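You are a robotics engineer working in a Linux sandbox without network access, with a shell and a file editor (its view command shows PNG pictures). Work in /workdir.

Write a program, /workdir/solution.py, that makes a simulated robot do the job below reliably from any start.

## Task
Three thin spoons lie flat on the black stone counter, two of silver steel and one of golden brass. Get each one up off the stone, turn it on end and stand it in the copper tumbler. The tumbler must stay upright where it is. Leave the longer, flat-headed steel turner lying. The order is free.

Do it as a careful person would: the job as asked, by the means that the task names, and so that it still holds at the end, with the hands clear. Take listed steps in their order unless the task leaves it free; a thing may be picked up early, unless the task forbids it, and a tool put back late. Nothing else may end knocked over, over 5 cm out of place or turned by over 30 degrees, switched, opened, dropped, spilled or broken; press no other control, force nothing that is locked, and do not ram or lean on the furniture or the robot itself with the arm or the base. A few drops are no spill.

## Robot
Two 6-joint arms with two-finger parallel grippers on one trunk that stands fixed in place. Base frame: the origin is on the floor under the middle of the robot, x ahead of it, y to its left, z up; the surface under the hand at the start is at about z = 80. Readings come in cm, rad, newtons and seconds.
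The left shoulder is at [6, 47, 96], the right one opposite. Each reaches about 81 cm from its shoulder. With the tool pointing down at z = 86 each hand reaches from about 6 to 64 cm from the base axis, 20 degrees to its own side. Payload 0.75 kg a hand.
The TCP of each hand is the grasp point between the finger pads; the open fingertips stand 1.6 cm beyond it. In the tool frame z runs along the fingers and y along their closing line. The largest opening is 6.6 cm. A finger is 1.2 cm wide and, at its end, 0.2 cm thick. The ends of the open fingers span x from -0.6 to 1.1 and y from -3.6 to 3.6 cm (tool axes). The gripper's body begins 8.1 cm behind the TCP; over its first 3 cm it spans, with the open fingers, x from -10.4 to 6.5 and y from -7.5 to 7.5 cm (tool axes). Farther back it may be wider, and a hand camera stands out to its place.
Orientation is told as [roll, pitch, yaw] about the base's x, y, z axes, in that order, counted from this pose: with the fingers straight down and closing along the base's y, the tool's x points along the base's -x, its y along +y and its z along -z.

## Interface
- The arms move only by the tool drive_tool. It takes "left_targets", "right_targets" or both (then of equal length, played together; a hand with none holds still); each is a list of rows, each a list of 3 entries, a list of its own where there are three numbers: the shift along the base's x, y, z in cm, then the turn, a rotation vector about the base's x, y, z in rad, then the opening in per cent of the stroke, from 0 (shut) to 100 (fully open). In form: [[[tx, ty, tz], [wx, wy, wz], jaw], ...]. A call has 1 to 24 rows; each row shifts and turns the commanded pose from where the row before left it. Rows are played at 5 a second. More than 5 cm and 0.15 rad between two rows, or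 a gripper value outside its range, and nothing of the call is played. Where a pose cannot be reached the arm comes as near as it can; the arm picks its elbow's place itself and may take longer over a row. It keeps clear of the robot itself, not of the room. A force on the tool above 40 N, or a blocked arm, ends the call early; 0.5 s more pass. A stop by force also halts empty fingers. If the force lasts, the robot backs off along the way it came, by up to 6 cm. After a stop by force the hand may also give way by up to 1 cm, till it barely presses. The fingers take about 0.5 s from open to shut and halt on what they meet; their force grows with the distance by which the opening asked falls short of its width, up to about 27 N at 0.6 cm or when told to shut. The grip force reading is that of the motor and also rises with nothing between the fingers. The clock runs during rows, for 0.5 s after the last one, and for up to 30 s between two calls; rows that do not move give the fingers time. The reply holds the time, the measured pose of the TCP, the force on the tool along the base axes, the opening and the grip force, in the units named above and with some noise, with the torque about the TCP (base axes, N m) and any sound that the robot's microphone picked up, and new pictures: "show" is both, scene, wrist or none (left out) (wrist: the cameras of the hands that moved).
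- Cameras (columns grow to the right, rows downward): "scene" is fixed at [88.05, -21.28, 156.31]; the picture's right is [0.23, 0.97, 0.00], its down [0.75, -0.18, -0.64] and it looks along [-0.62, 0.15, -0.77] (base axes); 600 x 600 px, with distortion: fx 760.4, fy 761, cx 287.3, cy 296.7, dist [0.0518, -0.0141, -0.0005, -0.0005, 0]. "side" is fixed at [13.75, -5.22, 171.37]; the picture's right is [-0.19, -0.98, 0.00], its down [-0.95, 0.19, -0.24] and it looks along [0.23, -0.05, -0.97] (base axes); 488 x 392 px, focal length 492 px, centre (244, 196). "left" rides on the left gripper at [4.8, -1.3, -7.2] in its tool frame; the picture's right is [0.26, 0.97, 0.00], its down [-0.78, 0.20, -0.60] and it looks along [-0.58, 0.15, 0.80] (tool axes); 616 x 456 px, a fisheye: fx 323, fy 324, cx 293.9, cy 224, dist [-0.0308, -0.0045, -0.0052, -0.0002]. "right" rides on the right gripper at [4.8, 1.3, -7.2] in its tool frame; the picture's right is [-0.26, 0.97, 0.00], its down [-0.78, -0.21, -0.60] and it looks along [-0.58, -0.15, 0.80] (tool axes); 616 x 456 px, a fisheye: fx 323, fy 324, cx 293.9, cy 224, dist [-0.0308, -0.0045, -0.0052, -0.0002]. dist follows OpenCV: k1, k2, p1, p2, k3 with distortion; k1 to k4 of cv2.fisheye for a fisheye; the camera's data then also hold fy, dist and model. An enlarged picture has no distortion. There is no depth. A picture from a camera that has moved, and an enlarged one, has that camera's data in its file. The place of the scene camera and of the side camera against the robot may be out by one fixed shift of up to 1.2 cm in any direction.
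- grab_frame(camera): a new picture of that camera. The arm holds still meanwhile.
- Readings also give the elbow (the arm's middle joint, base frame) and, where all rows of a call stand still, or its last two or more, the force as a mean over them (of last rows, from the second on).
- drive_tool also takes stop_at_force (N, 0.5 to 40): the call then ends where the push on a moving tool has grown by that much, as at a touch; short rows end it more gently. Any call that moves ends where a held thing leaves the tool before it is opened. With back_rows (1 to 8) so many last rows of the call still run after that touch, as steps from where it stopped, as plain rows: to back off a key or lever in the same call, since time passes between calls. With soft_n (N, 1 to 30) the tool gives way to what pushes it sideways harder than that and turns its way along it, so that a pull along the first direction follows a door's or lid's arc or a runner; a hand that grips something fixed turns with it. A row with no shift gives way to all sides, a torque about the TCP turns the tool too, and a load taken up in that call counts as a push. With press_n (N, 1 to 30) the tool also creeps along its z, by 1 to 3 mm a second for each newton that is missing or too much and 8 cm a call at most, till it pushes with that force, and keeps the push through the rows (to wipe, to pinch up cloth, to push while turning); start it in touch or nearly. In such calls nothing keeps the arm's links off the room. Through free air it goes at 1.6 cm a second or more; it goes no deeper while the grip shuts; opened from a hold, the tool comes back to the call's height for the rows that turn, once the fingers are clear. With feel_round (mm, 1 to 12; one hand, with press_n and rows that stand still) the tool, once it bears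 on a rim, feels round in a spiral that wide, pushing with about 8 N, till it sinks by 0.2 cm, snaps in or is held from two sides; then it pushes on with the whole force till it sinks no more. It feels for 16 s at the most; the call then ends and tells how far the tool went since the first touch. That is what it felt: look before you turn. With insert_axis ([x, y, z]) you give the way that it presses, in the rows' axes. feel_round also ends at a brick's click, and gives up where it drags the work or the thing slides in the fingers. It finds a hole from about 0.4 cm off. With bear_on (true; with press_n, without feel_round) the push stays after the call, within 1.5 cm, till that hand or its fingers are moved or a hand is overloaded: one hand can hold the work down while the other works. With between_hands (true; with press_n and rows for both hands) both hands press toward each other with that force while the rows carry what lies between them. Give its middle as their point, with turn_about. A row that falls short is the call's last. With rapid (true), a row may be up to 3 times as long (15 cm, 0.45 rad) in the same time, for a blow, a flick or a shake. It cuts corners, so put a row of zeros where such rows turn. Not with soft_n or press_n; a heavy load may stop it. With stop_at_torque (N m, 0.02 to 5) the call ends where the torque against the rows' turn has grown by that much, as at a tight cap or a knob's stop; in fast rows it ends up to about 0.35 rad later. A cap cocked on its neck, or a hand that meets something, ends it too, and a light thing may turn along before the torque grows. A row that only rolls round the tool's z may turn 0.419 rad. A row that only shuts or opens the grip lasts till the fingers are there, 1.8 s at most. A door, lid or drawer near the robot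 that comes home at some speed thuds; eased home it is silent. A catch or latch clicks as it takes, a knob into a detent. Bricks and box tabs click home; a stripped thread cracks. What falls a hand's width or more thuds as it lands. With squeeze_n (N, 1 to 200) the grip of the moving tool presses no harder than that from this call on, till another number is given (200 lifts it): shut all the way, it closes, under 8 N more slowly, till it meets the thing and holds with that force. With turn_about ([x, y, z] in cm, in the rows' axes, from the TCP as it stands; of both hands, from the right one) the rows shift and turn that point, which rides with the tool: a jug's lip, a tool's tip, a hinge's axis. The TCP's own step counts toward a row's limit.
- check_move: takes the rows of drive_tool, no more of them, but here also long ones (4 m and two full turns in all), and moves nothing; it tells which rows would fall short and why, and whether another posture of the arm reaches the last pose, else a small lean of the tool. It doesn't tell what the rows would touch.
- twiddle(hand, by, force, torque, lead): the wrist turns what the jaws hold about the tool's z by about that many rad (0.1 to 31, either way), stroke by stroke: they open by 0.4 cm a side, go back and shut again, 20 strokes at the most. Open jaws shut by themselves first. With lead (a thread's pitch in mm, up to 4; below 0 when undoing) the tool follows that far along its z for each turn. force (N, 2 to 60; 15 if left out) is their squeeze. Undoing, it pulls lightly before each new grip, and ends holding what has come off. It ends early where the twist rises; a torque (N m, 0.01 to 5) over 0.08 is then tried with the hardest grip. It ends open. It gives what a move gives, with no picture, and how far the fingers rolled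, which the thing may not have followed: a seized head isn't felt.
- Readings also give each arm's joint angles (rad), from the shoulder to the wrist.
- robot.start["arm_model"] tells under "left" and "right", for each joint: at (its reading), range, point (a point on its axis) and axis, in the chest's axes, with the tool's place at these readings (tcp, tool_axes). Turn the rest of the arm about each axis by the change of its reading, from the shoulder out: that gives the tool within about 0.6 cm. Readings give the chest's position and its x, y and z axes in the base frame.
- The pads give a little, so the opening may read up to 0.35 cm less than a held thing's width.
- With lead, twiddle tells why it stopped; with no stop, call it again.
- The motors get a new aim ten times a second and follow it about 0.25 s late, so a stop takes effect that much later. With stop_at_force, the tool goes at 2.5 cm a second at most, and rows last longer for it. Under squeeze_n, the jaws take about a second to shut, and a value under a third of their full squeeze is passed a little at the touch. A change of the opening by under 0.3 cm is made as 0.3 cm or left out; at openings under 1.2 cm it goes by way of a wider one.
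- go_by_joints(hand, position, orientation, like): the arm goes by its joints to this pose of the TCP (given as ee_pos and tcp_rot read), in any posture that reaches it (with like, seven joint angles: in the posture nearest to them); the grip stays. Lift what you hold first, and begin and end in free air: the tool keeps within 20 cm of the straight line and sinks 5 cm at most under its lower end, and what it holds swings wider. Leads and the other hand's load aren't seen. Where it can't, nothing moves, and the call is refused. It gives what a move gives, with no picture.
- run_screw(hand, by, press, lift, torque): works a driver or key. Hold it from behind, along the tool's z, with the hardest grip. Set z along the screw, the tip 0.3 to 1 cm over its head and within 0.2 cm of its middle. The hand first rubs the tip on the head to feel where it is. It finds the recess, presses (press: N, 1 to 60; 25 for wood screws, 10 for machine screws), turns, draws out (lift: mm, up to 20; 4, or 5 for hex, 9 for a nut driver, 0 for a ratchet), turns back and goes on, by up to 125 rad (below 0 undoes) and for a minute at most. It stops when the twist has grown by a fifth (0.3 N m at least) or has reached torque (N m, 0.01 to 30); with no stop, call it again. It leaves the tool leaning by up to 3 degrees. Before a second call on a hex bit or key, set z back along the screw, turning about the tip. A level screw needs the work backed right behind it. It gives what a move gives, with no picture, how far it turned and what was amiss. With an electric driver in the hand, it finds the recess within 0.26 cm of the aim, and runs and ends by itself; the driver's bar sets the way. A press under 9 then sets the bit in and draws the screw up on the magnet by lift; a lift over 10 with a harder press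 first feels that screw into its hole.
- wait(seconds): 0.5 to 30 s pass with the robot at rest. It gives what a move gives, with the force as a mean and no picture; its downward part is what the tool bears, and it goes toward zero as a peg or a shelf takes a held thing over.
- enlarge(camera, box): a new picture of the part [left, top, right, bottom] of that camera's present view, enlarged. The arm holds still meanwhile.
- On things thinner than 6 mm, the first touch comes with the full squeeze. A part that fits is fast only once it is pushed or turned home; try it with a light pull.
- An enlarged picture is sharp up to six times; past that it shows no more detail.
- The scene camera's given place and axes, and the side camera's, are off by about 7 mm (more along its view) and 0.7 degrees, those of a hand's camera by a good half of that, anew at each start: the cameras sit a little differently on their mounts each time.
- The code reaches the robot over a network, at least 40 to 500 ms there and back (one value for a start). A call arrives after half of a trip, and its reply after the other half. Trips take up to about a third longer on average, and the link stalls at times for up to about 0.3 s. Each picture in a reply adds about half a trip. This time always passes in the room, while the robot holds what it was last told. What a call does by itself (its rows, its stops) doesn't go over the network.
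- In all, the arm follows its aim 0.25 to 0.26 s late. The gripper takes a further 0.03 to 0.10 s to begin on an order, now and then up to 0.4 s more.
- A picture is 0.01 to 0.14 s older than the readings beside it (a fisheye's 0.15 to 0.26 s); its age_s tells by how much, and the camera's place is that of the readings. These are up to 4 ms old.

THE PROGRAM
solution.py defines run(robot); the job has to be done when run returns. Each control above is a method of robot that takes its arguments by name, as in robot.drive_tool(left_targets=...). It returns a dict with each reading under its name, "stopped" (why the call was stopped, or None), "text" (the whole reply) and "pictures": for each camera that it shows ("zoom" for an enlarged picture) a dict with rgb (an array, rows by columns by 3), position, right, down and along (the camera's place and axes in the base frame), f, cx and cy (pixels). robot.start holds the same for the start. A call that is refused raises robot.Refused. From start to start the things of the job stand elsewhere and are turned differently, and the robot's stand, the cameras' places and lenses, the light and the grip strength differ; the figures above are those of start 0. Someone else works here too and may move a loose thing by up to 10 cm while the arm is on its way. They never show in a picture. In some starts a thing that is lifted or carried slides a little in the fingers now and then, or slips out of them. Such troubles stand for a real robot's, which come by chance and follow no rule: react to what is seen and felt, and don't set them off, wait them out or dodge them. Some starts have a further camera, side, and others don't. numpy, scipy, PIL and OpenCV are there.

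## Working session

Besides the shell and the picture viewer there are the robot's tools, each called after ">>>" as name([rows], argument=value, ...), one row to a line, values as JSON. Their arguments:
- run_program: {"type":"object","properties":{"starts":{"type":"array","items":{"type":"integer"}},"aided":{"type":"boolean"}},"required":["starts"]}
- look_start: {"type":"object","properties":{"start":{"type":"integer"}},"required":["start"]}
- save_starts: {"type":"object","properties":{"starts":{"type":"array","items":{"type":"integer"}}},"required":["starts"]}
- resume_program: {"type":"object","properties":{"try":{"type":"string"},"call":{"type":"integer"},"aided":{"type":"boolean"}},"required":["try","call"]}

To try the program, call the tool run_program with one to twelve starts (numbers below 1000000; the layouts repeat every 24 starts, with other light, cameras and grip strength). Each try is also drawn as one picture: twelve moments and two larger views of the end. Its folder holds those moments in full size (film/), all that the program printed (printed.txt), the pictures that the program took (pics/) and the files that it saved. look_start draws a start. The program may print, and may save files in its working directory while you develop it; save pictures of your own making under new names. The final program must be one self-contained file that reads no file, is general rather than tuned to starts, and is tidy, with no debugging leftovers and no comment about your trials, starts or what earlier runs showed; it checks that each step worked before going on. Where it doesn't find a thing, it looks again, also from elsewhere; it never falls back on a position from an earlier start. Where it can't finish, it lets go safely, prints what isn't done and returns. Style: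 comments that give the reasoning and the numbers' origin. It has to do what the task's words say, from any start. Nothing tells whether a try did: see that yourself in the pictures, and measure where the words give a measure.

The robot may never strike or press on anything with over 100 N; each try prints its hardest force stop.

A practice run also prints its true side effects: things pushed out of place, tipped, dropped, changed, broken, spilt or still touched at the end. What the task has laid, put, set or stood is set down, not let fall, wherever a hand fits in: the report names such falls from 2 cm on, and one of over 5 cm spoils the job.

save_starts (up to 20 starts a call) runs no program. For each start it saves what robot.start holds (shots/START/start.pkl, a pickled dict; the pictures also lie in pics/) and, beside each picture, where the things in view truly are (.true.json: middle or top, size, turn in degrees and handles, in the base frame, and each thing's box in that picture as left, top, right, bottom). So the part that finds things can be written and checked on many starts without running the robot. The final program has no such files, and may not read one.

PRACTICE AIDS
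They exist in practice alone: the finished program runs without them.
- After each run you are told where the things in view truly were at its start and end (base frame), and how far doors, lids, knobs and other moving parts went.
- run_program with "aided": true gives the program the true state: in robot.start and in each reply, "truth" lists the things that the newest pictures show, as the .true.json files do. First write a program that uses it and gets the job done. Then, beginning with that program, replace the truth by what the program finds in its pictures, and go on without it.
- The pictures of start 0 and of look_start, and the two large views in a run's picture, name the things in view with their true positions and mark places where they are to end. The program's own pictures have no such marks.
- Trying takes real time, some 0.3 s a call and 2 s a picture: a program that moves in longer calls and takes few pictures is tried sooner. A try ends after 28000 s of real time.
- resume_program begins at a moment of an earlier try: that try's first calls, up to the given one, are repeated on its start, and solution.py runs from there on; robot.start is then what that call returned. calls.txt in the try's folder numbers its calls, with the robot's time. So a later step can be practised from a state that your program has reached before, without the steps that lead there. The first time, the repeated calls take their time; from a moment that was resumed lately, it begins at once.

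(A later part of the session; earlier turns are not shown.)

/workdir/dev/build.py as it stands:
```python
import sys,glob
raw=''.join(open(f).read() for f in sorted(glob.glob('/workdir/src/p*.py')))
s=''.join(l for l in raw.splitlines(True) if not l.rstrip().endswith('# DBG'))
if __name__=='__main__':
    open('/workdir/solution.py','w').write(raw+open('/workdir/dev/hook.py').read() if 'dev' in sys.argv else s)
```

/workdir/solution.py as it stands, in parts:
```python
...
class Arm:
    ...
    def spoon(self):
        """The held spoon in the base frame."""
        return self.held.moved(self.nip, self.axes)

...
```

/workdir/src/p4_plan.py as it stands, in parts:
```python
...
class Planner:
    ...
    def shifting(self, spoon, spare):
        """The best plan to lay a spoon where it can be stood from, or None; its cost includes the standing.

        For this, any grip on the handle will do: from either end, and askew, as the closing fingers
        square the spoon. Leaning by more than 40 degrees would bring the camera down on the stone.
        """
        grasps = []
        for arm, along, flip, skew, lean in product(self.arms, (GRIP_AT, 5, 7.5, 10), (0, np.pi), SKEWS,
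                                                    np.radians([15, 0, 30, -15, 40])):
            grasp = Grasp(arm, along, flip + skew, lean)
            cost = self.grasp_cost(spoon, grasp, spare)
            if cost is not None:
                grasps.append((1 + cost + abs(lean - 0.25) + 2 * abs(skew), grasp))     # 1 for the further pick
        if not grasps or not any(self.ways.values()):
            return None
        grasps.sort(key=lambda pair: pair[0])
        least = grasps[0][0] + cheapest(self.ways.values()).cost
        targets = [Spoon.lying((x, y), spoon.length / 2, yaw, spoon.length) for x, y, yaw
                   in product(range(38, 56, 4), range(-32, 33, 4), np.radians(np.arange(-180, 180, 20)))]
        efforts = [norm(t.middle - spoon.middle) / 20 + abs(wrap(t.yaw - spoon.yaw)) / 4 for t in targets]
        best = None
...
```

```bash
cd /workdir; for r in runs/013_start*; do echo == $r; grep -E "PLAN|PRINT|survey|sight|shut|down|track" $r/dbg.txt | cut -c1-170; done
```

```text
== runs/013_start12
6| survey [35.5  3.9 89.8] [([49.0, -28.0], 108, 17.55), ([54.0, 14.0], -96, 15.55), ([64.0, 20.0], 118, 15.55)] 
6| PLAN left 2.6 0 20 (0, 0.18) 
16| sight [(-0.91, [0.7, 0.2, 0.8], 15.55), (-0.32, [0.6, -4.8, -0.7], 15.55)] 
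22|  down [ 0.1  0.1 -0.5] z 80.73 
24|  shut w 0.83 z 80.63 
51| survey [36.9  6.3 90.1] [([49.0, -28.0], 108, 17.55), ([64.0, 20.0], 118, 15.55)] 
51| PLAN right 2.6 0 20 (10, 0.21) 
62| sight [(-0.88, [1.7, -1.2, -1.0], 17.55)] 
70|  down [ 0.3 -0.3 -0.4] z 79.57 
72|  shut w 0.83 z 79.54 
99| survey [33.1  7.  91.4] [([64.0, 20.0], 118, 15.55)] 
99| PLAN left 10 4.04 15 (array([54., 28.]), 60) 
102| sight [(-0.89, [-0.5, 0.6, 0.5], 15.55)] 
105|   track [0.97, 0.87, 0.87, 0.85, 0.81, 0.85, 0.81] 
108|   track [0.91, 0.87, 0.81, 0.79, 0.78, 0.79, 0.82, 0.75] 
108|  down [-0.1 -0.2 -0.6] z 80.48 
110|  shut w 0.0 z 80.59 
110| PRINT Trying again: the fingers did not catch the handle 
117| survey [33.1  7.  91.4] [([63.0, 17.0], 118, 15.55)] 
117| PLAN left 7.5 4.04 30 (array([54., 28.]), 60) 
120| sight [(-0.86, [-0.6, 1.5, -0.2], 15.55)] 
123|   track [1.19, 1.09, 1.06, 1.07, 1.03, 1.0, 1.07, 1.03] 
125|   track [1.16, 1.06, 1.06, 1.04, 1.0, 1.0, 1.04, 1.0] 
128|   track [1.16, 1.1, 1.1, 1.04, 1.06, 1.01, 1.04, 1.04, 1.04] 
128|  down [-0.4 -0.4 -0.5] z 80.04 
130|  shut w 0.57 z 80.05 
144| survey [33.1  7.  91.4] [([53.0, 28.0], 57, 15.55)] 
144| PLAN left 2.6 0 20 (0, 0.24) 
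154| sight [(-0.96, [-0.7, -0.1, 0.0], 15.55)] 
160|  down [ 0.1  0.2 -0.8] z 80.17 
162|  shut w 0.83 z 80.13 
167| PRINT Trying again: the spoon slipped out of the fingers 
170| survey [37.1  6.7 90.1] [([53.0, 28.0], 56, 15.55)] 
170| PLAN left 2.6 0 10 (0, 0.24) 
180| sight [(-0.97, [-0.5, -0.2, 0.1], 15.55)] 
186|  down [-0.1  0.2 -1. ] z 80.22 
188|  shut w 0.83 z 80.16 
215| survey [36.9  6.2 89.9] [] 
== runs/013_start16
6| survey [58.5  2.7 89.8] [([55.0, 30.0], 157, 15.55), ([59.0, 18.0], -176, 15.55), ([50.0, -24.0], -34, 17.55)] 
6| PLAN left 10 2.24 15 (array([50., 16.]), -120) 
9| sight [(-0.87, [-2.0, -1.6, 0.4], 15.55)] 
12|   track [1.03, 0.93, 0.97, 0.88, 0.91, 0.88] 
15|   track [1.09, 0.99, 0.99, 0.97, 0.91, 0.97, 0.91] 
15|  down [-0.2  0.3  0.2] z 80.7 
17|  shut w 0.0 z 80.76 
17| PRINT Trying again: the fingers did not catch the handle 
24| survey [58.5  2.7 89.8] [([55.0, 30.0], 157, 15.55), ([60.0, 19.0], -176, 15.55), ([50.0, -24.0], -34, 17.55)] 
24| PLAN left 7.5 2.24 15 (array([50., 16.]), -120) 
27| sight [(-0.87, [-1.9, -1.6, 0.6], 15.55)] 
33|   track [1.16, 1.06, 1.09, 1.04, 1.0, 1.03, 1.07, 0.97] 
33|  down [-0.2  0.6  0. ] z 80.67 
35|  shut w 0.0 z 80.74 
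35| PRINT Trying again: the fingers did not catch the handle 
42| survey [58.5  2.7 89.8] [([55.0, 30.0], 157, 15.55), ([57.0, 18.0], -176, 15.55), ([50.0, -24.0], -34, 17.55)] 
42| PLAN left 2.6 2.24 15 (array([50., 28.]), -160) 
44| sight [(-0.67, [-1.7, -2.1, 1.1], 15.55)] 
55|  down [-0.3 -0.1 -0. ] z 80.75 
57|  shut w 0.0 z 80.9 
57| PRINT Trying again: the fingers did not catch the handle 
64| survey [58.5  2.7 89.8] [([57.0, 18.0], -176, 15.55), ([50.0, -24.0], -34, 17.55), ([58.0, 33.0], 132, 15.55)] 
64| PLAN left 2.6 4.04 15 (array([54., 32.]), 20) 
66| sight [(-0.87, [-2.4, -1.0, -0.5], 15.55)] 
74|  down [-0.1  0.3  0.5] z 80.32 
76|  shut w 0.0 z 80.37 
76| PRINT Trying again: the fingers did not catch the handle 
83| survey [58.5  2.7 89.8] [([57.0, 18.0], -176, 15.55), ([50.0, -24.0], -34, 17.55), ([57.0, 33.0], 146, 15.55)] 
83| PLAN right 2.6 0 10 (20, 0.12) 
95| sight [(-0.91, [-1.7, -0.4, 0.5], 17.55), (-0.51, [0.9, -2.2, -0.6], 17.55)] 
103|  down [0.2 0.1 0.1] z 80.25 
105|  shut w 0.8 z 80.24 
132| survey [54.8  4.5 90.1] [([57.0, 18.0], -176, 15.55), ([57.0, 33.0], 146, 15.55)] 
132| PLAN left 2.6 2.24 15 (array([50., 28.]), -140) 
135| sight [(-0.7, [-1.8, -2.0, 1.0], 15.55)] 
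143|  down [-0.2  0.1 -0.3] z 80.62 
145|  shut w 0.8 z 80.63 
159| survey [54.8  4.5 90.1] [([57.0, 18.0], -176, 15.55), ([53.0, 29.0], -141, 15.55)] 
159| PLAN left 2.6 0 10 (0, 0.21) 
168| sight [(-0.82, [-3.0, -1.9, 0.9], 15.55)] 
178|  down [-0.1  0.3 -0.1] z 80.39 
180|  shut w 0.77 z 80.36 
207| survey [58.3  5.1 87.5] [([57.0, 18.0], -176, 15.55)] 
207| PLAN left 2.6 2.24 30 (array([54., 20.]), -120) 
210| sight [(-0.72, [-1.1, -1.0, 1.3], 15.55)] 
223|  down [-1.2  0.8 -0.1] z 81.03 
225|  shut w 0.0 z 80.87 
225| PRINT Trying again: the fingers did not catch the handle 
232| survey [58.3  5.1 87.5] [([56.0, 17.0], -178, 15.55)] 
232| PLAN left 5 -0.9 -15 (array([54., 20.]), -120) 
235| sight [] 
235| PRINT Trying again: there is no spoon where one was seen 
239| survey [58.3  5.1 87.5] [([56.0, 17.0], -178, 15.55)] 
239| PLAN left 5 2.24 30 (array([50., 20.]), -140) 
241| sight [(-0.86, [-1.1, -1.3, 0.9], 15.55)] 
251|  down [-0.2 -0.1  0.1] z 80.96 
253|  shut w 0.0 z 81.1 
253| PRINT Trying again: the fingers did not catch the handle 
260| survey [58.3  5.1 87.5] [([56.0, 19.0], 176, 15.55)] 
260| PLAN left 10 0.9 0 (array([50., 20.]), -140) 
263| sight [(-0.81, [-3.3, -2.0, 0.5], 15.55)] 
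270|  down [-0.3  0.3  0.8] z 80.76 
272|  shut w 0.0 z 80.71 
272| PRINT Trying again: the fingers did not catch the handle 
279| survey [58.3  5.1 87.5] [([57.0, 19.0], 177, 15.55)] 
279| PLAN left 10 4.04 0 (array([50., 20.]), -140) 
282| sight [(-0.55, [-2.9, -1.0, 0.0], 15.55)] 
285|   track [0.91, 0.92, 0.82, 0.86, 0.79, 0.86] 
289|   track [1.0, 0.9, 0.9, 0.88, 0.84, 0.88, 0.84] 
289|  down [0.  0.6 0.1] z 80.29 
291|  shut w 0.53 z 80.28 
303| survey [58.3  5.1 87.5] [([53.0, 21.0], -141, 15.55)] 
303| PLAN left 2.6 0 10 (0, 0.24) 
313| sight [] 
313| PRINT Trying again: there is no spoon where one was seen 
317| survey [57.9  4.9 87.6] [([52.0, 12.0], -143, 15.55)] 
317| PLAN left 7.5 0.9 30 (array([50., 16.]), -120) 
320| sight [] 
320| PRINT Trying again: there is no spoon where one was seen 
324| survey [57.9  4.9 87.6] [([52.0, 12.0], -143, 15.55)] 
324| PLAN left 2.6 0.9 40 (array([50., 16.]), -120) 
327| sight [] 
327| PRINT Trying again: there is no spoon where one was seen 
331| survey [57.9  4.9 87.6] [([52.0, 12.0], -143, 15.55)] 
331| PLAN left 5 0.9 40 (array([50., 16.]), -120) 
334| sight [] 
334| PRINT Trying again: there is no spoon where one was seen 
338| survey [57.9  4.9 87.6] [([52.0, 12.0], -143, 15.55)] 
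338| PLAN left 7.5 0.9 40 (array([50., 16.]), -120) 
341| sight [(-0.51, [-0.9, -2.3, 1.9], 15.55)] 
349|  down [ 0.1  0.1 -0.2] z 81.41 
351|  shut w 0.0 z 81.69 
351| PRINT Trying again: the fingers did not catch the handle 
358| survey [57.9  4.9 87.6] [([50.0, 13.0], -118, 15.55)] 
358| PLAN left 2.6 0 20 (0, 0.18) 
368| sight [(-0.8, [-2.9, -2.3, 1.6], 15.55)] 
375|  down [ 0.1  0.4 -0.1] z 80.87 
377|  shut w 0.77 z 80.92 
403| survey [57.6  4.7 87.7] [] 
== runs/013_start3
6| survey [47.4  4.6 89.8] [([48.0, -12.0], 174, 17.55), ([41.0, 25.0], -96, 15.55), ([57.0, 22.0], -170, 15.55)] 
6| PLAN left 2.6 0 20 (0, 0.18) 
15| sight [(-0.65, [-1.2, -6.9, 1.3], 15.55)] 
23|  down [ 0.3  0.2 -0.1] z 80.66 
25|  shut w 0.8 z 80.63 
52| survey [46.2  7.1 88.5] [([48.0, -12.0], 174, 17.55), ([57.0, 22.0], -170, 15.55)] 
52| PLAN left 5 2.24 15 (array([54., 24.]), -120) 
55| sight [(-0.94, [-0.8, -0.5, 0.6], 15.55)] 
61|  down [-0.5  0.2  0. ] z 80.6 
63|  shut w 0.0 z 80.68 
63| PRINT Trying again: the fingers did not catch the handle 
70| survey [46.2  7.1 88.5] [([48.0, -12.0], 174, 17.55), ([57.0, 24.0], -175, 15.55)] 
70| PLAN left 7.5 2.24 15 (array([54., 24.]), -120) 
72| sight [(-0.95, [-0.8, -0.4, 0.6], 15.55)] 
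80|  down [0. 0. 0.] z 80.62 
82|  shut w 0.0 z 80.7 
82| PRINT Trying again: the fingers did not catch the handle 
89| survey [46.2  7.1 88.5] [([48.0, -12.0], 174, 17.55), ([57.0, 25.0], 174, 15.55)] 
89| PLAN right 2.6 4.04 15 (array([ 46., -12.]), 140) 
91| sight [(-0.84, [-1.5, -1.2, -0.4], 17.55)] 
99|  down [-0.1 -0.   0.2] z 80.03 
101|  shut w 0.0 z 80.13 
101| PRINT Trying again: the fingers did not catch the handle 
108| survey [46.2  7.1 88.5] [([46.0, -13.0], -176, 17.55), ([57.0, 25.0], 174, 15.55)] 
108| PLAN right 5 2.24 15 (array([ 42., -12.]), -40) 
111| sight [(-0.95, [-0.5, 0.1, 1.0], 17.55)] 
117|  down [-0.5 -0.4  0.2] z 80.62 
119|  shut w 0.0 z 80.62 
119| PRINT Trying again: the fingers did not catch the handle 
126| survey [46.2  7.1 88.5] [([48.0, -11.0], -176, 17.55), ([57.0, 25.0], 174, 15.55)] 
126| PLAN right 5 4.04 15 (array([ 46., -12.]), 140) 
129| sight [(-0.9, [-1.4, -1.3, -0.4], 17.55)] 
137|  down [-0.3 -0.1  0.2] z 79.96 
139|  shut w 0.0 z 80.08 
139| PRINT Trying again: the fingers did not catch the handle 
146| survey [46.2  7.1 88.5] [([57.0, 25.0], 174, 15.55), ([46.0, -11.0], -174, 17.55)] 
146| PLAN right 7.5 -0.9 15 (array([ 42., -12.]), -40) 
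149| sight [] 
149| PRINT Trying again: there is no spoon where one was seen 
153| survey [46.2  7.1 88.5] [([46.0, -11.0], -174, 17.55), ([57.0, 25.0], 174, 15.55)] 
153| PLAN left 7.5 4.04 15 (array([54., 24.]), -120) 
155| sight [(-0.92, [-1.3, -0.4, -0.6], 15.55)] 
163|  down [-0.1  0.3  0.4] z 80.05 
165|  shut w 0.0 z 80.22 
165| PRINT Trying again: the fingers did not catch the handle 
172| survey [46.2  7.1 88.5] [([46.0, -11.0], -174, 17.55), ([56.0, 26.0], -151, 15.55)] 
172| PLAN left 2.6 2.24 15 (array([50., 24.]), -140) 
174| sight [(-0.95, [-0.8, -0.5, 0.3], 15.55)] 
182|  down [-0.1  0.1  0. ] z 80.5 
184|  shut w 0.0 z 80.58 
184| PRINT Trying again: the fingers did not catch the handle 
191| survey [46.2  7.1 88.5] [([46.0, -11.0], -174, 17.55), ([54.0, 26.0], -167, 15.55)] 
191| PLAN left 5 0.9 15 (array([50., 24.]), -140) 
194| sight [(-0.43, [-1.3, -0.4, 0.5], 15.55)] 
201|  down [-0.6  0.5 -0.2] z 80.55 
203|  shut w 0.74 z 80.53 
215| survey [46.2  7.1 88.5] [([50.0, 24.0], -145, 15.55), ([46.0, -11.0], -174, 17.55)] 
215| PLAN left 2.6 0 20 (0, 0.21) 
224| sight [(-0.92, [-1.2, -0.4, 0.8], 15.55)] 
231|  down [-0.1  0.7 -0.1] z 80.55 
233|  shut w 0.8 z 80.55 
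260| survey [46.5  6.9 88.5] [([46.0, -11.0], -174, 17.55)] 
260| PLAN right 7.5 2.24 15 (array([ 42., -16.]), -60) 
263| sight [(-0.94, [-0.6, 0.2, 0.9], 17.55)] 
269|  down [-0.3 -0.1 -0.2] z 80.34 
271|  shut w 0.61 z 80.32 
286| survey [46.5  6.9 88.5] [([43.0, -14.0], -63, 17.55)] 
286| PLAN right 2.6 0 10 (20, 0.24) 
298| sight [(-0.95, [-0.3, 0.1, 1.0], 17.55), (-0.41, [1.3, -3.2, -0.0], 17.55)] 
305|  down [ 0.2  0.8 -0.2] z 80.17 
307|  shut w 0.83 z 80.12 
334| survey [47.4  4.6 89.8] [] 
```

```bash
cd /workdir && python3 - <<'EOF'
def sub(f,a,b):
    s=open(f).read(); assert s.count(a)==1,(f,a,s.count(a)); open(f,'w').write(s.replace(a,b))
P4='src/p4_plan.py'
sub(P4,'abs(lean - 0.25) + 2 * abs(skew), grasp))     # 1 for the further pick','abs(lean - 0.25) + 6 * skew ** 2, grasp))   # 1 for the further pick')
sub(P4,'''        For this, any grip on the handle will do: from either end, and askew, as the closing fingers
        square the spoon. Leaning by more than 40 degrees would bring the camera down on the stone.
''','''        For this, any grip on the handle will do, from either end. The closing fingers square a spoon
        that lies a little askew; far askew they easily miss it, so that is the last resort. Leaning
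        by more than 40 degrees would bring the camera down on the stone.
''')
EOF
OMP_NUM_THREADS=1 python3 dev/t_plan.py 0 24 r | grep -E "NOPLAN|TROUBLE|\?\?|sw2|sw3\.[3-9]|sw4|sw-|sw0\.[1-9]"; python3 dev/build.py && python3 dev/lint.py; grep -nE "dbg|truth|open\(|pickle|DBG|start [0-9]|trial" solution.py; wc -l solution.py; sed -n '/^# Planning/,$p' solution.py
```

```text
21 SHIFT(r40 c4.0 sw3.1)>l20 c0.2 a-10 t0.18 | SHIFT(l30 c2.5 sw2.8)>l20 c0.0 a-10 t0.21 | l20 c0.8 a-10 t0.24
22 SHIFT(l30 c2.4 sw3.4)>l20 c0.0 a0 t0.18 | r10 c0.9 a0 t0.21 | l20 c0.5 a0 t0.24
unused local spoon in failed_on
unused local jaw in hand_hull
unused local x in route
unused local y in route
unused local lean in way
unused local spoon in has_room
unused globals {'run'}
unused members set()
unknown attrs ['BOWL', 'END', 'Refused', 'SIDES', '_replace', 'along', 'as_matrix', 'as_rotvec', 'cost', 'drive_tool', 'from_euler', 'from_matrix', 'from_rotvec', 'grab_frame', 'grasp', 'lean', 'start', 'swing', 'target']
long []
1269 solution.py
# Planning: which arm takes a spoon how, and from which side it comes to the tumbler.
# ---------------------------------------------------------------------------------------------

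GRIP_AT = 2.6       # from the handle's end; with the bowl on the floor the nip is 3.5 cm over the rim
PINCH_Z = STONE_Z + HANDLE_THICK / 2
PICK_JAW = 3.4      # leaves 1.2 cm on each side of a handle
HOVER = 2.0         # the height of a spoon's tip over the rim while the hand takes aim

# The more the fingers lean towards the bowl, the less the hand has to turn to hang the spoon; the
# less they lean, the better their ends lie against the handle's edges. Best first.
LEANS = np.radians([20, 30, 10])
SKEWS = (0, -0.3, 0.3, -0.6, 0.6, -0.9, 0.9)    # at more, a fingertip has under 0.5 cm beside the handle

# For the first, second and third spoon: how far ahead of the floor's middle its tip goes, and its
# tilt. Each handle is let go close to the far side of the rim, so all come to lean the same way,
# and each bowl goes down 1 cm before the last one instead of onto it.
PLACES = [(0.5, 0.18), (-0.4, 0.21), (-1.25, 0.24)]

Grasp = namedtuple("Grasp", "arm along swing lean")         # swing: the hand's heading less the spoon's
Way = namedtuple("Way", "cost approach tilt")               # approach: the heading to the tumbler
Plan = namedtuple("Plan", "cost grasp way target")          # a way to the tumbler, or else a new place


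def grasp_poses(spoon, grasp, back=1.0):
    """The poses for looking at a spoon, over it and pinching it.

    To show the whole spoon, the first is set back to its rear end, and farther the more the hand
    leans; back is the share of that way to go.
    """
    heading = spoon.yaw + grasp.swing
    axes = attitude(heading, grasp.lean)
    point = np.append(spoon.at(grasp.along)[:2], PINCH_Z)
    behind = np.max((point - spoon.spine) @ level(heading))
    way = back * max(behind - 1.2 + 6.5 * grasp.lean, 0)
    return [(point - way * level(heading) + 7 * UP, axes), (point + 4 * UP, axes), (point, axes)]


def looking_pose(spoon, grasp, spare):
    """The best pose for looking that the arm reaches, and what it lacks of the whole way back; or None."""
    for back in (1.0, 0.6, 0.3):
        poses = grasp_poses(spoon, grasp, back)
        if grasp.arm.reaches(poses[:2], spare / 2, OPEN) is not None:
            return poses[0], 1 - back
    return None


def in_hand(lean, length):
    """Where a spoon will sit in a hand that takes it from behind with this lean."""
    axes = attitude(0, lean).T
    return Spoon(axes @ [-GRIP_AT, 0, HANDLE_THICK / 2], axes, length)


def hang(held, tip, approach, tilt=0.0):
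    """The pose that has the held spoon's tip at this place and its handle upright but for a tilt ahead."""
    pitch = np.arctan2(held.axes[2, 0], -held.axes[0, 0])
    axes = attitude(approach + np.pi, pitch - np.pi / 2 + tilt)
    return tip - axes @ held.tip, axes


def strain(postures):
    """A cost for a nearly straight wrist or elbow, which answer small corrections with wide swings."""
    return 2 * max(0, 0.7 - postures[:, 4].min()) + max(0, 0.9 - postures[:, 2].min())


def cheapest(choices):
    return min(filter(None, choices), key=lambda choice: choice.cost, default=None)


class Planner:
    """Costs are in about rad of awkwardness; a failure with the same grasp counts as 1."""

    def __init__(self, arms, room):
        self.arms, self.room = arms, room
        self.ways = {(arm, lean): self.way(arm, lean) for arm in arms for lean in LEANS}

    def way(self, arm, lean):
        """The best way to the tumbler, or None: as the spoons lean, with less tilt only where the reach ends."""
        room, ways = self.room, []
        for approach, less in product(np.radians(np.arange(-150, 151, 10)), (0, 0.06, 0.12)):
            tilt = PLACES[min(room.stood, 2)][1] - less
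            stages = ((BRASS, HOVER + 8, 0), (STEEL, HOVER, 0), (BRASS, HOVER, tilt), (STEEL, -DEPTH, tilt))
            poses = [hang(in_hand(lean, length), room.rim + height * UP, approach, t) for length, height, t in stages]
            postures = arm.reaches(poses, 2.5 if room.rim_is_rough else 1.8)
            if postures is not None:
                cost = abs(wrap(approach - (room.lean_to or 0))) + 10 * less + strain(postures)
                ways.append(Way(cost, approach, tilt))
        return cheapest(ways)

    def grasp_cost(self, spoon, grasp, spare):
        postures = grasp.arm.reaches(grasp_poses(spoon, grasp)[1:], spare, PICK_JAW)
        look = None if postures is None else looking_pose(spoon, grasp, spare)
        return None if look is None else strain(postures) + look[1] + self.room.failed_on(spoon).count(grasp)

    def standing(self, spoon, spare):
        """The best plan to take a spoon from behind its handle and stand it, or None."""
        plans = []
        for arm, (rank, lean) in product(self.arms, enumerate(LEANS)):
            grasp, way = Grasp(arm, GRIP_AT, 0, lean), self.ways[arm, lean]
            cost = None if way is None else self.grasp_cost(spoon, grasp, spare)
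            if cost is not None:
                plans.append(Plan(cost + way.cost + 0.25 * rank, grasp, way, None))
        return cheapest(plans)

    def shifting(self, spoon, spare):
        """The best plan to lay a spoon where it can be stood from, or None; its cost includes the standing.

        For this, any grip on the handle will do, from either end. The closing fingers square a spoon
        that lies a little askew; far askew they easily miss it, so that is the last resort. Leaning
        by more than 40 degrees would bring the camera down on the stone.
        """
        grasps = []
        for arm, along, flip, skew, lean in product(self.arms, (GRIP_AT, 5, 7.5, 10), (0, np.pi), SKEWS,
                                                    np.radians([15, 0, 30, -15, 40])):
            grasp = Grasp(arm, along, flip + skew, lean)
            cost = self.grasp_cost(spoon, grasp, spare)
            if cost is not None:
                grasps.append((1 + cost + abs(lean - 0.25) + 6 * skew ** 2, grasp))   # 1 for the further pick
        if not grasps or not any(self.ways.values()):
            return None
        grasps.sort(key=lambda pair: pair[0])
        least = grasps[0][0] + cheapest(self.ways.values()).cost
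        targets = [Spoon.lying((x, y), spoon.length / 2, yaw, spoon.length) for x, y, yaw
                   in product(range(38, 56, 4), range(-32, 33, 4), np.radians(np.arange(-180, 180, 20)))]
        efforts = [norm(t.middle - spoon.middle) / 20 + abs(wrap(t.yaw - spoon.yaw)) / 4 for t in targets]
        best = None
        for effort, target in sorted(zip(efforts, targets), key=lambda pair: pair[0]):
            if best and effort + least > best.cost:
                break
            if target.is_among(self.room.laid) or not self.has_room(target, spoon):
                continue
            then = self.standing(target, 3.5)
            if then is None:
                continue
            for cost, grasp in grasps:
                total = effort + cost + then.cost
                if best and total > best.cost:
                    break
                if grasp.arm.reaches(grasp_poses(target, squared(grasp))[1:], 1.5, PICK_JAW) is not None:
                    if self.room.is_bare(target):
                        best = Plan(total, grasp, None, target)
                    break
        return best

    def has_room(self, target, spoon):
        """Whether a new place is short of the counter's edge and the sink, and leaves the hand 6 cm all round."""
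        x, y, _ = target.spine.T
        others = [other for other in self.room.lying if norm(other.middle - spoon.middle) > 4]
        return (x.min() > 35 and np.abs(y).max() < 35 and self.room.clearance(target.spine) > 6
                and all(gap_between(target.spine, other.spine) > 6 for other in others))

    def plan(self, spoon, spare):
        """Stand a spoon at once unless that is awkward and a shift does better."""
        standing = self.standing(spoon, spare)
        if spoon.is_among(self.room.laid):      # it must not go to and fro
            return standing or self.standing(spoon, 0.4) or self.shifting(spoon, spare)
        if standing and standing.cost < 2:
            return standing
        return cheapest([standing, self.shifting(spoon, spare)])


def squared(grasp):
    """A grasp as it is once the fingers have shut and turned the spoon square."""
    return grasp._replace(swing=np.pi * round(grasp.swing / np.pi))


# ---------------------------------------------------------------------------------------------
# At the stone: picking a spoon up and laying it down.
# ---------------------------------------------------------------------------------------------

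def sight_spoon(spoon, grasp):
    """Find a spoon with the hand's camera, also where someone has moved it by up to 10 cm."""
    arm, look = grasp.arm, looking_pose(spoon, grasp, 0.3)
    if look is None:
        raise Trouble("the %s hand has no room to look at the spoon" % arm.name)
    arm.travel(*look[0])
    bowl, yaws, found = spoon.at(spoon.length - BOWL_A), spoon.yaw + np.radians(np.arange(-24, 25, 4)), []
    for seen, match, sides in find_spoons(arm.look(), bowl, 22, yaws, arm.nip):
        off = norm(seen.middle - spoon.middle)
        # In the expected place the handle is proof enough: a bowl over the counter's edge shows badly.
        if (match > 0.55 and off < 11) or (match > 0.25 and sides > 0.8 and off < 3.5):
            found.append((off / 20 - match, seen))
    if not found:
        raise Trouble("there is no spoon where one was seen")
    return min(found, key=lambda pair: pair[0])[1]


def track(arm, spoon):
    """The lying spoon fitted anew from closer by, where the fingers hide about half of it.

    After a way of 15 cm the wrist's error may put it 1.5 cm from where it is expected. That is
    beyond the reach of one fit, so fits begin all round that place.
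    """
    view, fits = arm.look(), []
    for offset in product((0, -1.2, 1.2), (0, -1, 1)):
        fit, seen = fit_spoon(view, spoon.nudged([*offset, 0, 0, 0, 0]), arm.nip, [0.6, 0.6, 0.4, 0.01, 0.02, 0.05])
        shown = view.shows(fit.outline()[0])
        end, sides, bowl = ((seen & shown)[part].sum() / max(shown[part].sum(), 4)
                            for part in (Spoon.END, Spoon.SIDES, Spoon.BOWL))
        if sides >= 0.4 and end + bowl >= 0.4:
            fits.append((sides + (end + bowl) / 2 - 0.1 * norm(offset), fit))
    if not fits:
        raise Trouble("the spoon is no longer under the hand")
    return max(fits, key=lambda pair: pair[0])[1]


def straddle(spoon, grasp):
    """Bring the open fingertips down to the stone on both sides of the handle, by eye."""
    arm = grasp.arm
    point, axes = grasp_poses(spoon.levelled(arm.nip), grasp)[2]

    def go(height, stride):
        if not arm.follow([(point + height * UP, axes)], stride, 0.04 * stride):
            raise Trouble("the hand met something on its way down")

    go(4, 1.5)
    if norm(arm.nip - point - 4 * UP) > 2:
        go(4, 1.5)
    for height in (2.2, 1.8, 1.6, 1.6):     # above the centimetre by which the arm may sink too far
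        go(height, 1.0)
        spoon = track(arm, spoon)
        flat = spoon.levelled(arm.nip)
        point, axes = grasp_poses(flat, grasp)[2]
        point[2] = np.clip(flat.end[2] - HANDLE_THICK / 2, PINCH_Z - 0.5, PINCH_Z + 0.8)
        along, across, above = flat.axes.T @ (arm.nip - point)
        if abs(along) < 0.5 and abs(across) < 0.4 and above < 2.8 and norm(rot_vector(axes @ arm.axes.T)) < 0.05:
            break
    # The handle is only 3 mm thick, so the fingers must not close in before they have stopped sinking.
    arm.press(arm.jaw, 10)
    for _ in range(4):
        before = arm.nip[2]
        arm.press(arm.jaw, 5)
        if before - arm.nip[2] < 0.05:
            break
    spoon = track(arm, spoon)
    along, across, above = spoon.axes.T @ (arm.nip - spoon.at(grasp.along))
    if abs(along) > 1.3 or abs(across) > 1.0 or above > 0.9:
        raise Trouble("the fingertips came down beside the mark")
    return spoon


def refit(arm, sigma):
    """Measure how the spoon sits in the fingers; a fit without the handle's end, or askew, is left out."""
    spoon, seen = fit_spoon(arm.look(), arm.spoon, arm.nip, sigma, (0.6, 0.4, 0.25, 0.15, 0.15))
    held = arm.in_tool(spoon)
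    if seen[Spoon.END].mean() >= 0.5 and abs(held.axes[1, 0]) < 0.07:
        arm.held = held


def pick(spoon, grasp):
    """Pinch a sighted spoon by its handle's edges and lift it."""
    arm, skew = grasp.arm, abs(np.sin(grasp.swing))
    arm.jaw = PICK_JAW + 2 * skew       # a handle that lies askew needs more room
    spoon = straddle(spoon, grasp)
    arm.press(2.0 + 1.5 * skew, 5)      # in two steps, as the tool goes no deeper while the grip shuts
    if not arm.press(0, 6):
        arm.grip(0)                     # a stop by force halts the fingers too
    if not 0.3 < arm.width < 1.15:      # a handle is 0.5 to 0.95 cm wide, and the pads give
        raise Trouble("the fingers did not catch the handle")
    # Shutting has turned the spoon square and pushed it to the middle.
    held = arm.in_tool(spoon)
    ahead, normal = held.axes[:, 0], held.axes[:, 2]
    askew = np.arcsin(ahead[1]) * np.sign(np.cross(normal, ahead)[1])
    held = held.moved(0, rot(-askew * normal), held.at(-held.end @ ahead))
    arm.held, arm.taken_at = held.moved([0, -held.end[1], 0]), (arm.nip, arm.axes)
    if grasp.swing == 0:
        refit(arm, [0.3, 0.4, 0.1, 0.01, 0.01, 0.02])
    arm.rise(3)
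    if grasp.swing == 0:
        refit(arm, [0.3, 0.1, 0.1, 0.01, 0.08, 0.02])   # off the stone, its weight may swing it down


def lay_down(arm, nip, axes):
    """Lay the held spoon on the stone; the pose is one in which it lies there."""
    arm.travel(nip + 3.5 * UP, axes)
    arm.move(nip + UP, axes, 0.8, tries=1)
    for _ in range(3):
        before = arm.nip[2]
        arm.move(nip - 0.2 * UP, axes, 0.4, tries=1)
        above = arm.nip[2] - nip[2]
        if above < 0.3 or (above < 1.0 and before - arm.nip[2] < 0.1):      # arrived, or held up by the stone
            break
    arm.held = None
    arm.grip(2.5)
    arm.rise(5)


# ---------------------------------------------------------------------------------------------
# At the tumbler.
# ---------------------------------------------------------------------------------------------

class Visit:
    """One arm's work over the tumbler. Places are (ahead, left, up) from the centre of the rim."""

    def __init__(self, arm, way):
        self.arm, self.room, self.approach, self.tilt = arm, arm.room, way.approach, way.tilt
        self.bend = np.eye(3)       # how the hand is truly turned against its readings, in tool axes
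        self.outlook = None         # a pose from which the empty hand sees the rim

    def sight_rim(self, half):
        centre = find_rim(self.arm.look(), self.room.rim, half, height_doubt=2.0)
        if centre is None:
            self.room.rim_is_rough = True
            raise Trouble("the tumbler is not where it was seen")
        return centre

    def measure(self, held):
        """Measure the rim and the hand's bend, with the empty hand posed as if it held the spoon.

        A bend of 4 degrees puts a spoon's tip 1 cm off. It shows when the hand sinks: the rim then
        seems to move sideways. The hand comes from above to both sightings, so that the joints'
        friction and play are the same in both, and as they will be with the spoon.
        """
        arm, room = self.arm, self.room

        def over(extra):
            return hang(held, np.append(room.rim[:2], RIM_Z + HOVER + extra), self.approach)

        arm.travel(*next((over(extra) for extra in (12, 10) if arm.solve(*over(extra)) is not None), over(8)))
        for _ in range(3):
            arm.move(*over(8), within=2)
            high, high_nip, before = self.sight_rim(14), arm.nip, room.rim
            room.rim = np.append(high[:2], RIM_Z)
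            if gap_between(high, before) < 3:
                break
        arm.move(high_nip - 8 * UP, arm.axes, within=1.5)
        low, sunk = self.sight_rim(4), arm.nip - high_nip
        turn = np.cross(sunk + high - low, sunk) / max(norm(sunk), 4) ** 2
        turn = rot(turn * min(1, 0.12 / (norm(turn) + 1e-9)))       # the readings are off by 7 degrees at most
        room.rim, room.rim_is_rough = arm.nip + turn @ (low - arm.nip), False
        self.bend, self.outlook = arm.axes.T @ turn @ arm.axes, (arm.nip + 2 * UP, arm.axes)

    def pose(self, place, tilt=0.0):
        """The pose that puts the held spoon's tip at this place."""
        tip = self.room.rim + rot_z(self.approach) @ place
        return hang(self.arm.held.moved(0, self.bend), tip, self.approach, tilt)

    def tip(self):
        arm = self.arm
        return rot_z(-self.approach) @ (arm.nip + arm.axes @ self.bend @ arm.held.tip - self.room.rim)

    def check_rim(self, view):
        """Whether the rim is where it was measured; spoon and fingers hide half of it or more."""
        arm = self.arm
        expected = arm.nip + arm.axes @ self.bend.T @ arm.axes.T @ (self.room.rim - arm.nip)
        centre, share = fit_rim(view, expected, [0.5, 0.5, 0.02], (0.9, 0.6, 0.4, 0.25, 0.15))
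        if share > 0.2:
            self.room.rim = self.room.rim + centre - expected
        return share > 0.2

    def check_slide(self, view):
        slide = find_slide(view, self.arm.spoon)
        if slide is not None:
            self.arm.held = self.arm.held.nudged([slide, 0, 0, 0, 0, 0])

    def hover(self):
        """Carry the spoon over the tumbler, and see whether either has moved on the way."""
        arm = self.arm
        arm.travel(*self.pose([-1, 0, HOVER + 3]))
        arm.move(*self.pose([0, 0, HOVER]), 1.0)
        view = arm.look()
        in_place = self.check_rim(view)
        self.check_slide(view)
        sag = find_sag(view, arm.spoon, arm.nip)
        # Where the bowl is hidden, count on the 1.5 degrees that the pads give under the spoon's weight.
        arm.held = arm.held.nudged([0, 0, 0, 0, np.radians(1.5) if sag is None else sag, 0])
        if not in_place:
            # A finger can hide nearly all of the rim; the camera sees past it from its own side.
            aside = np.sign(level(self.approach + np.pi / 2) @ (view.eye - arm.nip))
            arm.move(*self.pose([0, 2.5 * aside, HOVER]), 1.0)
            if not self.check_rim(arm.look()):
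                self.room.rim_is_rough = True
                raise Trouble("the tumbler is not under the spoon")

    def centre(self, place):
        """Bring the tip within 0.4 cm of a place; 1 cm off, the bowl would still pass the rim."""
        for _ in range(5):
            self.arm.move(*self.pose(place, self.tilt), 1.0, tries=1)
            if gap_between(self.tip(), place) < 0.4:
                break
        if gap_between(self.tip(), place) > 1.0:
            raise Trouble("the arm can't hold the spoon over its place")

    def lower(self, ahead, left):
        """Lower the spoon till it stands on something. Returns the height of its tip over the floor.

        The force reading is too rough to feel that, but the soft arm tells it by falling behind:
        1.5 cm is a push of about 8 N. The first, long move takes up the friction.
        """
        arm, lag = self.arm, 0
        arm.move(*self.pose([ahead, left, -3.5], self.tilt), 0.8, tries=1)
        for _ in range(8):
            height = self.tip()[2]
            lowest = max(-DEPTH, height - (arm.nip[2] - self.room.rim[2] - 1.6))    # the fingers stay off the rim
            if height < lowest + 0.3 or lag > 1.5:
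                break
            goal = max(height - 1.2, lowest)
            arm.move(*self.pose([ahead, left, goal], self.tilt), 0.6, tries=1)
            lag = max(lag + self.tip()[2] - goal, 0)
        if lag > 0.5:
            arm.play([(lag * UP, STILL[1]), STILL])     # or the hand would spring down as it lets go
        self.check_slide(arm.look())
        return self.tip()[2] + DEPTH

    def insert(self):
        """Put the bowl on the floor. Where it lands on another spoon, 1.2 cm up or more, try beside it."""
        foot = PLACES[min(self.room.stood, 2)][0]
        for ahead, left in ((foot, 0), (foot - 0.8, 0), (foot / 2, 0.9), (foot / 2, -0.9)):
            self.centre([ahead, left, HOVER])
            height = self.lower(ahead, left)
            if height < 1.2:
                return
        if height > 3.5:        # up to a bowl's length it rests on the other bowls, well inside
            raise Trouble("the spoon does not go down into the tumbler")

    def stand_spoon(self):
        arm, room = self.arm, self.room
        try:
            self.hover()
            self.insert()
        except Trouble:
            # What slips out right over the tumbler can only go in; the next survey would show otherwise.
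            if arm.held is not None or gap_between(arm.nip, room.rim) > RIM_R:
                raise
        arm.held = None
        arm.grip(2.2)           # no wider, beside the other handles
        room.stood, room.laid = room.stood + 1, []
        if room.lean_to is None:
            room.lean_to = self.approach
        arm.move(arm.nip - 3 * level(self.approach) + 7 * UP, arm.axes, within=3)   # up and away from the handle
        arm.jaw = OPEN
        arm.move(*self.outlook, 2.5, within=3)
        self.sight_rim(4)       # the tumbler is still upright in its place


# ---------------------------------------------------------------------------------------------
# The job.
# ---------------------------------------------------------------------------------------------

class Job:
    def __init__(self, robot):
        self.robot, self.room = robot, Room()
        self.arms = [Arm(robot, name, self.room) for name in ("left", "right")]
        self.stove_sought = False

    def find_stove(self):
        """The stove stands on the right, beyond the fixed cameras' view; its side is seen to about 3 cm."""
        arm, self.stove_sought = self.arms[1], True
        for y in (-46, -36):
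            arm.travel(np.array([33, y, STONE_Z + 35]), attitude(0, 0.65))
            side = find_stove_side(arm.look())
            if side is not None:
                self.room.stove_side = side + 3
                break

    def survey(self):
        """Look the counter over. Returns whether there is a tumbler and a spoon to work on."""
        room = self.room
        for arm in self.arms:
            arm.park()
        room.lying, room.views = [], []
        for camera in ("scene", "side"):
            if camera in self.robot.start["pictures"]:
                room.note_spoons(View(self.robot.grab_frame(camera=camera)["pictures"][camera]))
        has_tumbler = room.note_tumbler(room.views) or not room.rim_is_rough
        # What the fixed cameras miss is sought with the hands' cameras, from well above the handles.
        for arm in self.arms:
            if has_tumbler and (room.worth_trying() or room.stood >= 3):
                break
            for x, y, lean in ((30, 34, 0.1), (40, 32, 0.3), (40, 10, 0.3), (30, 10, 0.1)):
                arm.travel(np.array([x, np.sign(arm.shoulder[1]) * y, STONE_Z + 28]), attitude(0, lean))
                room.note_spoons(arm.look(), arm.nip)
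                has_tumbler = has_tumbler or room.note_tumbler(room.views[-1:])
            arm.park()
        return has_tumbler and bool(room.worth_trying())

    def work_on(self, spoon):
        """Stand a spoon or shift it; the plan is made anew where a closer look shows that it won't do."""
        room = self.room
        for spare in (1.5, 0.8, 0.8):       # less is needed once things have been seen from close by
            planner = Planner(self.arms, room)
            plan = planner.plan(spoon, spare) or planner.plan(spoon, 0.4)
            if plan is None:
                room.failures += [(spoon.middle, None)] * 2
                raise Trouble("a spoon lies out of reach")
            grasp, arm = plan.grasp, plan.grasp.arm
            for other in self.arms:
                if other is not arm:
                    other.park()
            if plan.target is None:
                visit = Visit(arm, plan.way)
                visit.measure(in_hand(grasp.lean, spoon.length))
            if planner.grasp_cost(spoon, grasp, 0.3) is None:
                continue
            room.failures.append((spoon.middle, grasp))     # taken back once it has worked
            seen = sight_spoon(spoon, grasp)
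            spoon = seen.levelled(arm.nip)
            if arm.reaches(grasp_poses(spoon, grasp)[1:], 0.4, PICK_JAW) is None:
                continue
            pick(seen, grasp)
            if plan.target is None:
                visit.stand_spoon()
            else:
                nip, axes = grasp_poses(plan.target, squared(grasp))[2]
                lay_down(arm, np.append(nip[:2], arm.taken_at[0][2]), axes)
                room.laid.append(plan.target)
            room.failures.pop()
            return

    def make_safe(self):
        """After trouble: lay a held spoon back where it lay, and take the fingers off the stone."""
        for arm in self.arms:
            if arm.held is not None:
                if gap_between(arm.spoon.tip, self.room.rim) < RIM_R + 1:       # out of the tumbler first
                    arm.rise(max(self.room.rim[2] + 3 - arm.spoon.tip[2], 1))
                lay_down(arm, *arm.taken_at)
            elif arm.nip[2] < STONE_Z + 4:
                arm.grip(PICK_JAW)
                arm.rise(5)

    def step(self):
        """One round of looking and working. Returns whether there was anything left to do."""
        room = self.room
        self.make_safe()
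        if not self.stove_sought:
            self.find_stove()
        if not self.survey():
            return False
        # The spoon nearest to the tumbler goes first, before handles stand in the hand's way.
        self.work_on(min(room.worth_trying(),
                         key=lambda spoon: (len(room.failed_on(spoon)) // 2, gap_between(spoon.spine, room.rim))))
        return True

    def run(self):
        setbacks = (Trouble, self.robot.Refused)
        for _ in range(30):     # three spoons take seven rounds at most where nothing goes wrong
            try:
                if not self.step():
                    break
            except setbacks as trouble:
                print("Trying again:", trouble)
        try:
            self.make_safe()
            for arm in self.arms:
                arm.park()
        except setbacks as trouble:
            print("Not done: the hands are not clear:", trouble)
        missing = max(3 - self.room.stood, len(self.room.lying))
        if missing:
            print("Not done: %d of the 3 spoons could not be stood in the tumbler." % missing)


def run(robot):
    Job(robot).run()
```

```bash
cd /workdir && sed -i 's/# and each bowl goes down 1 cm before the last one instead of onto it./# and each bowl goes down about 1 cm before the last one instead of onto it./' src/p4_plan.py && python3 dev/build.py && python3 -c "import ast;ast.parse(open('solution.py').read())" && md5sum solution.py && cp solution.py dev/final_a.py
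```

```text
bbefb5bbcc59896d9d3c91f314bfda56  solution.py
```

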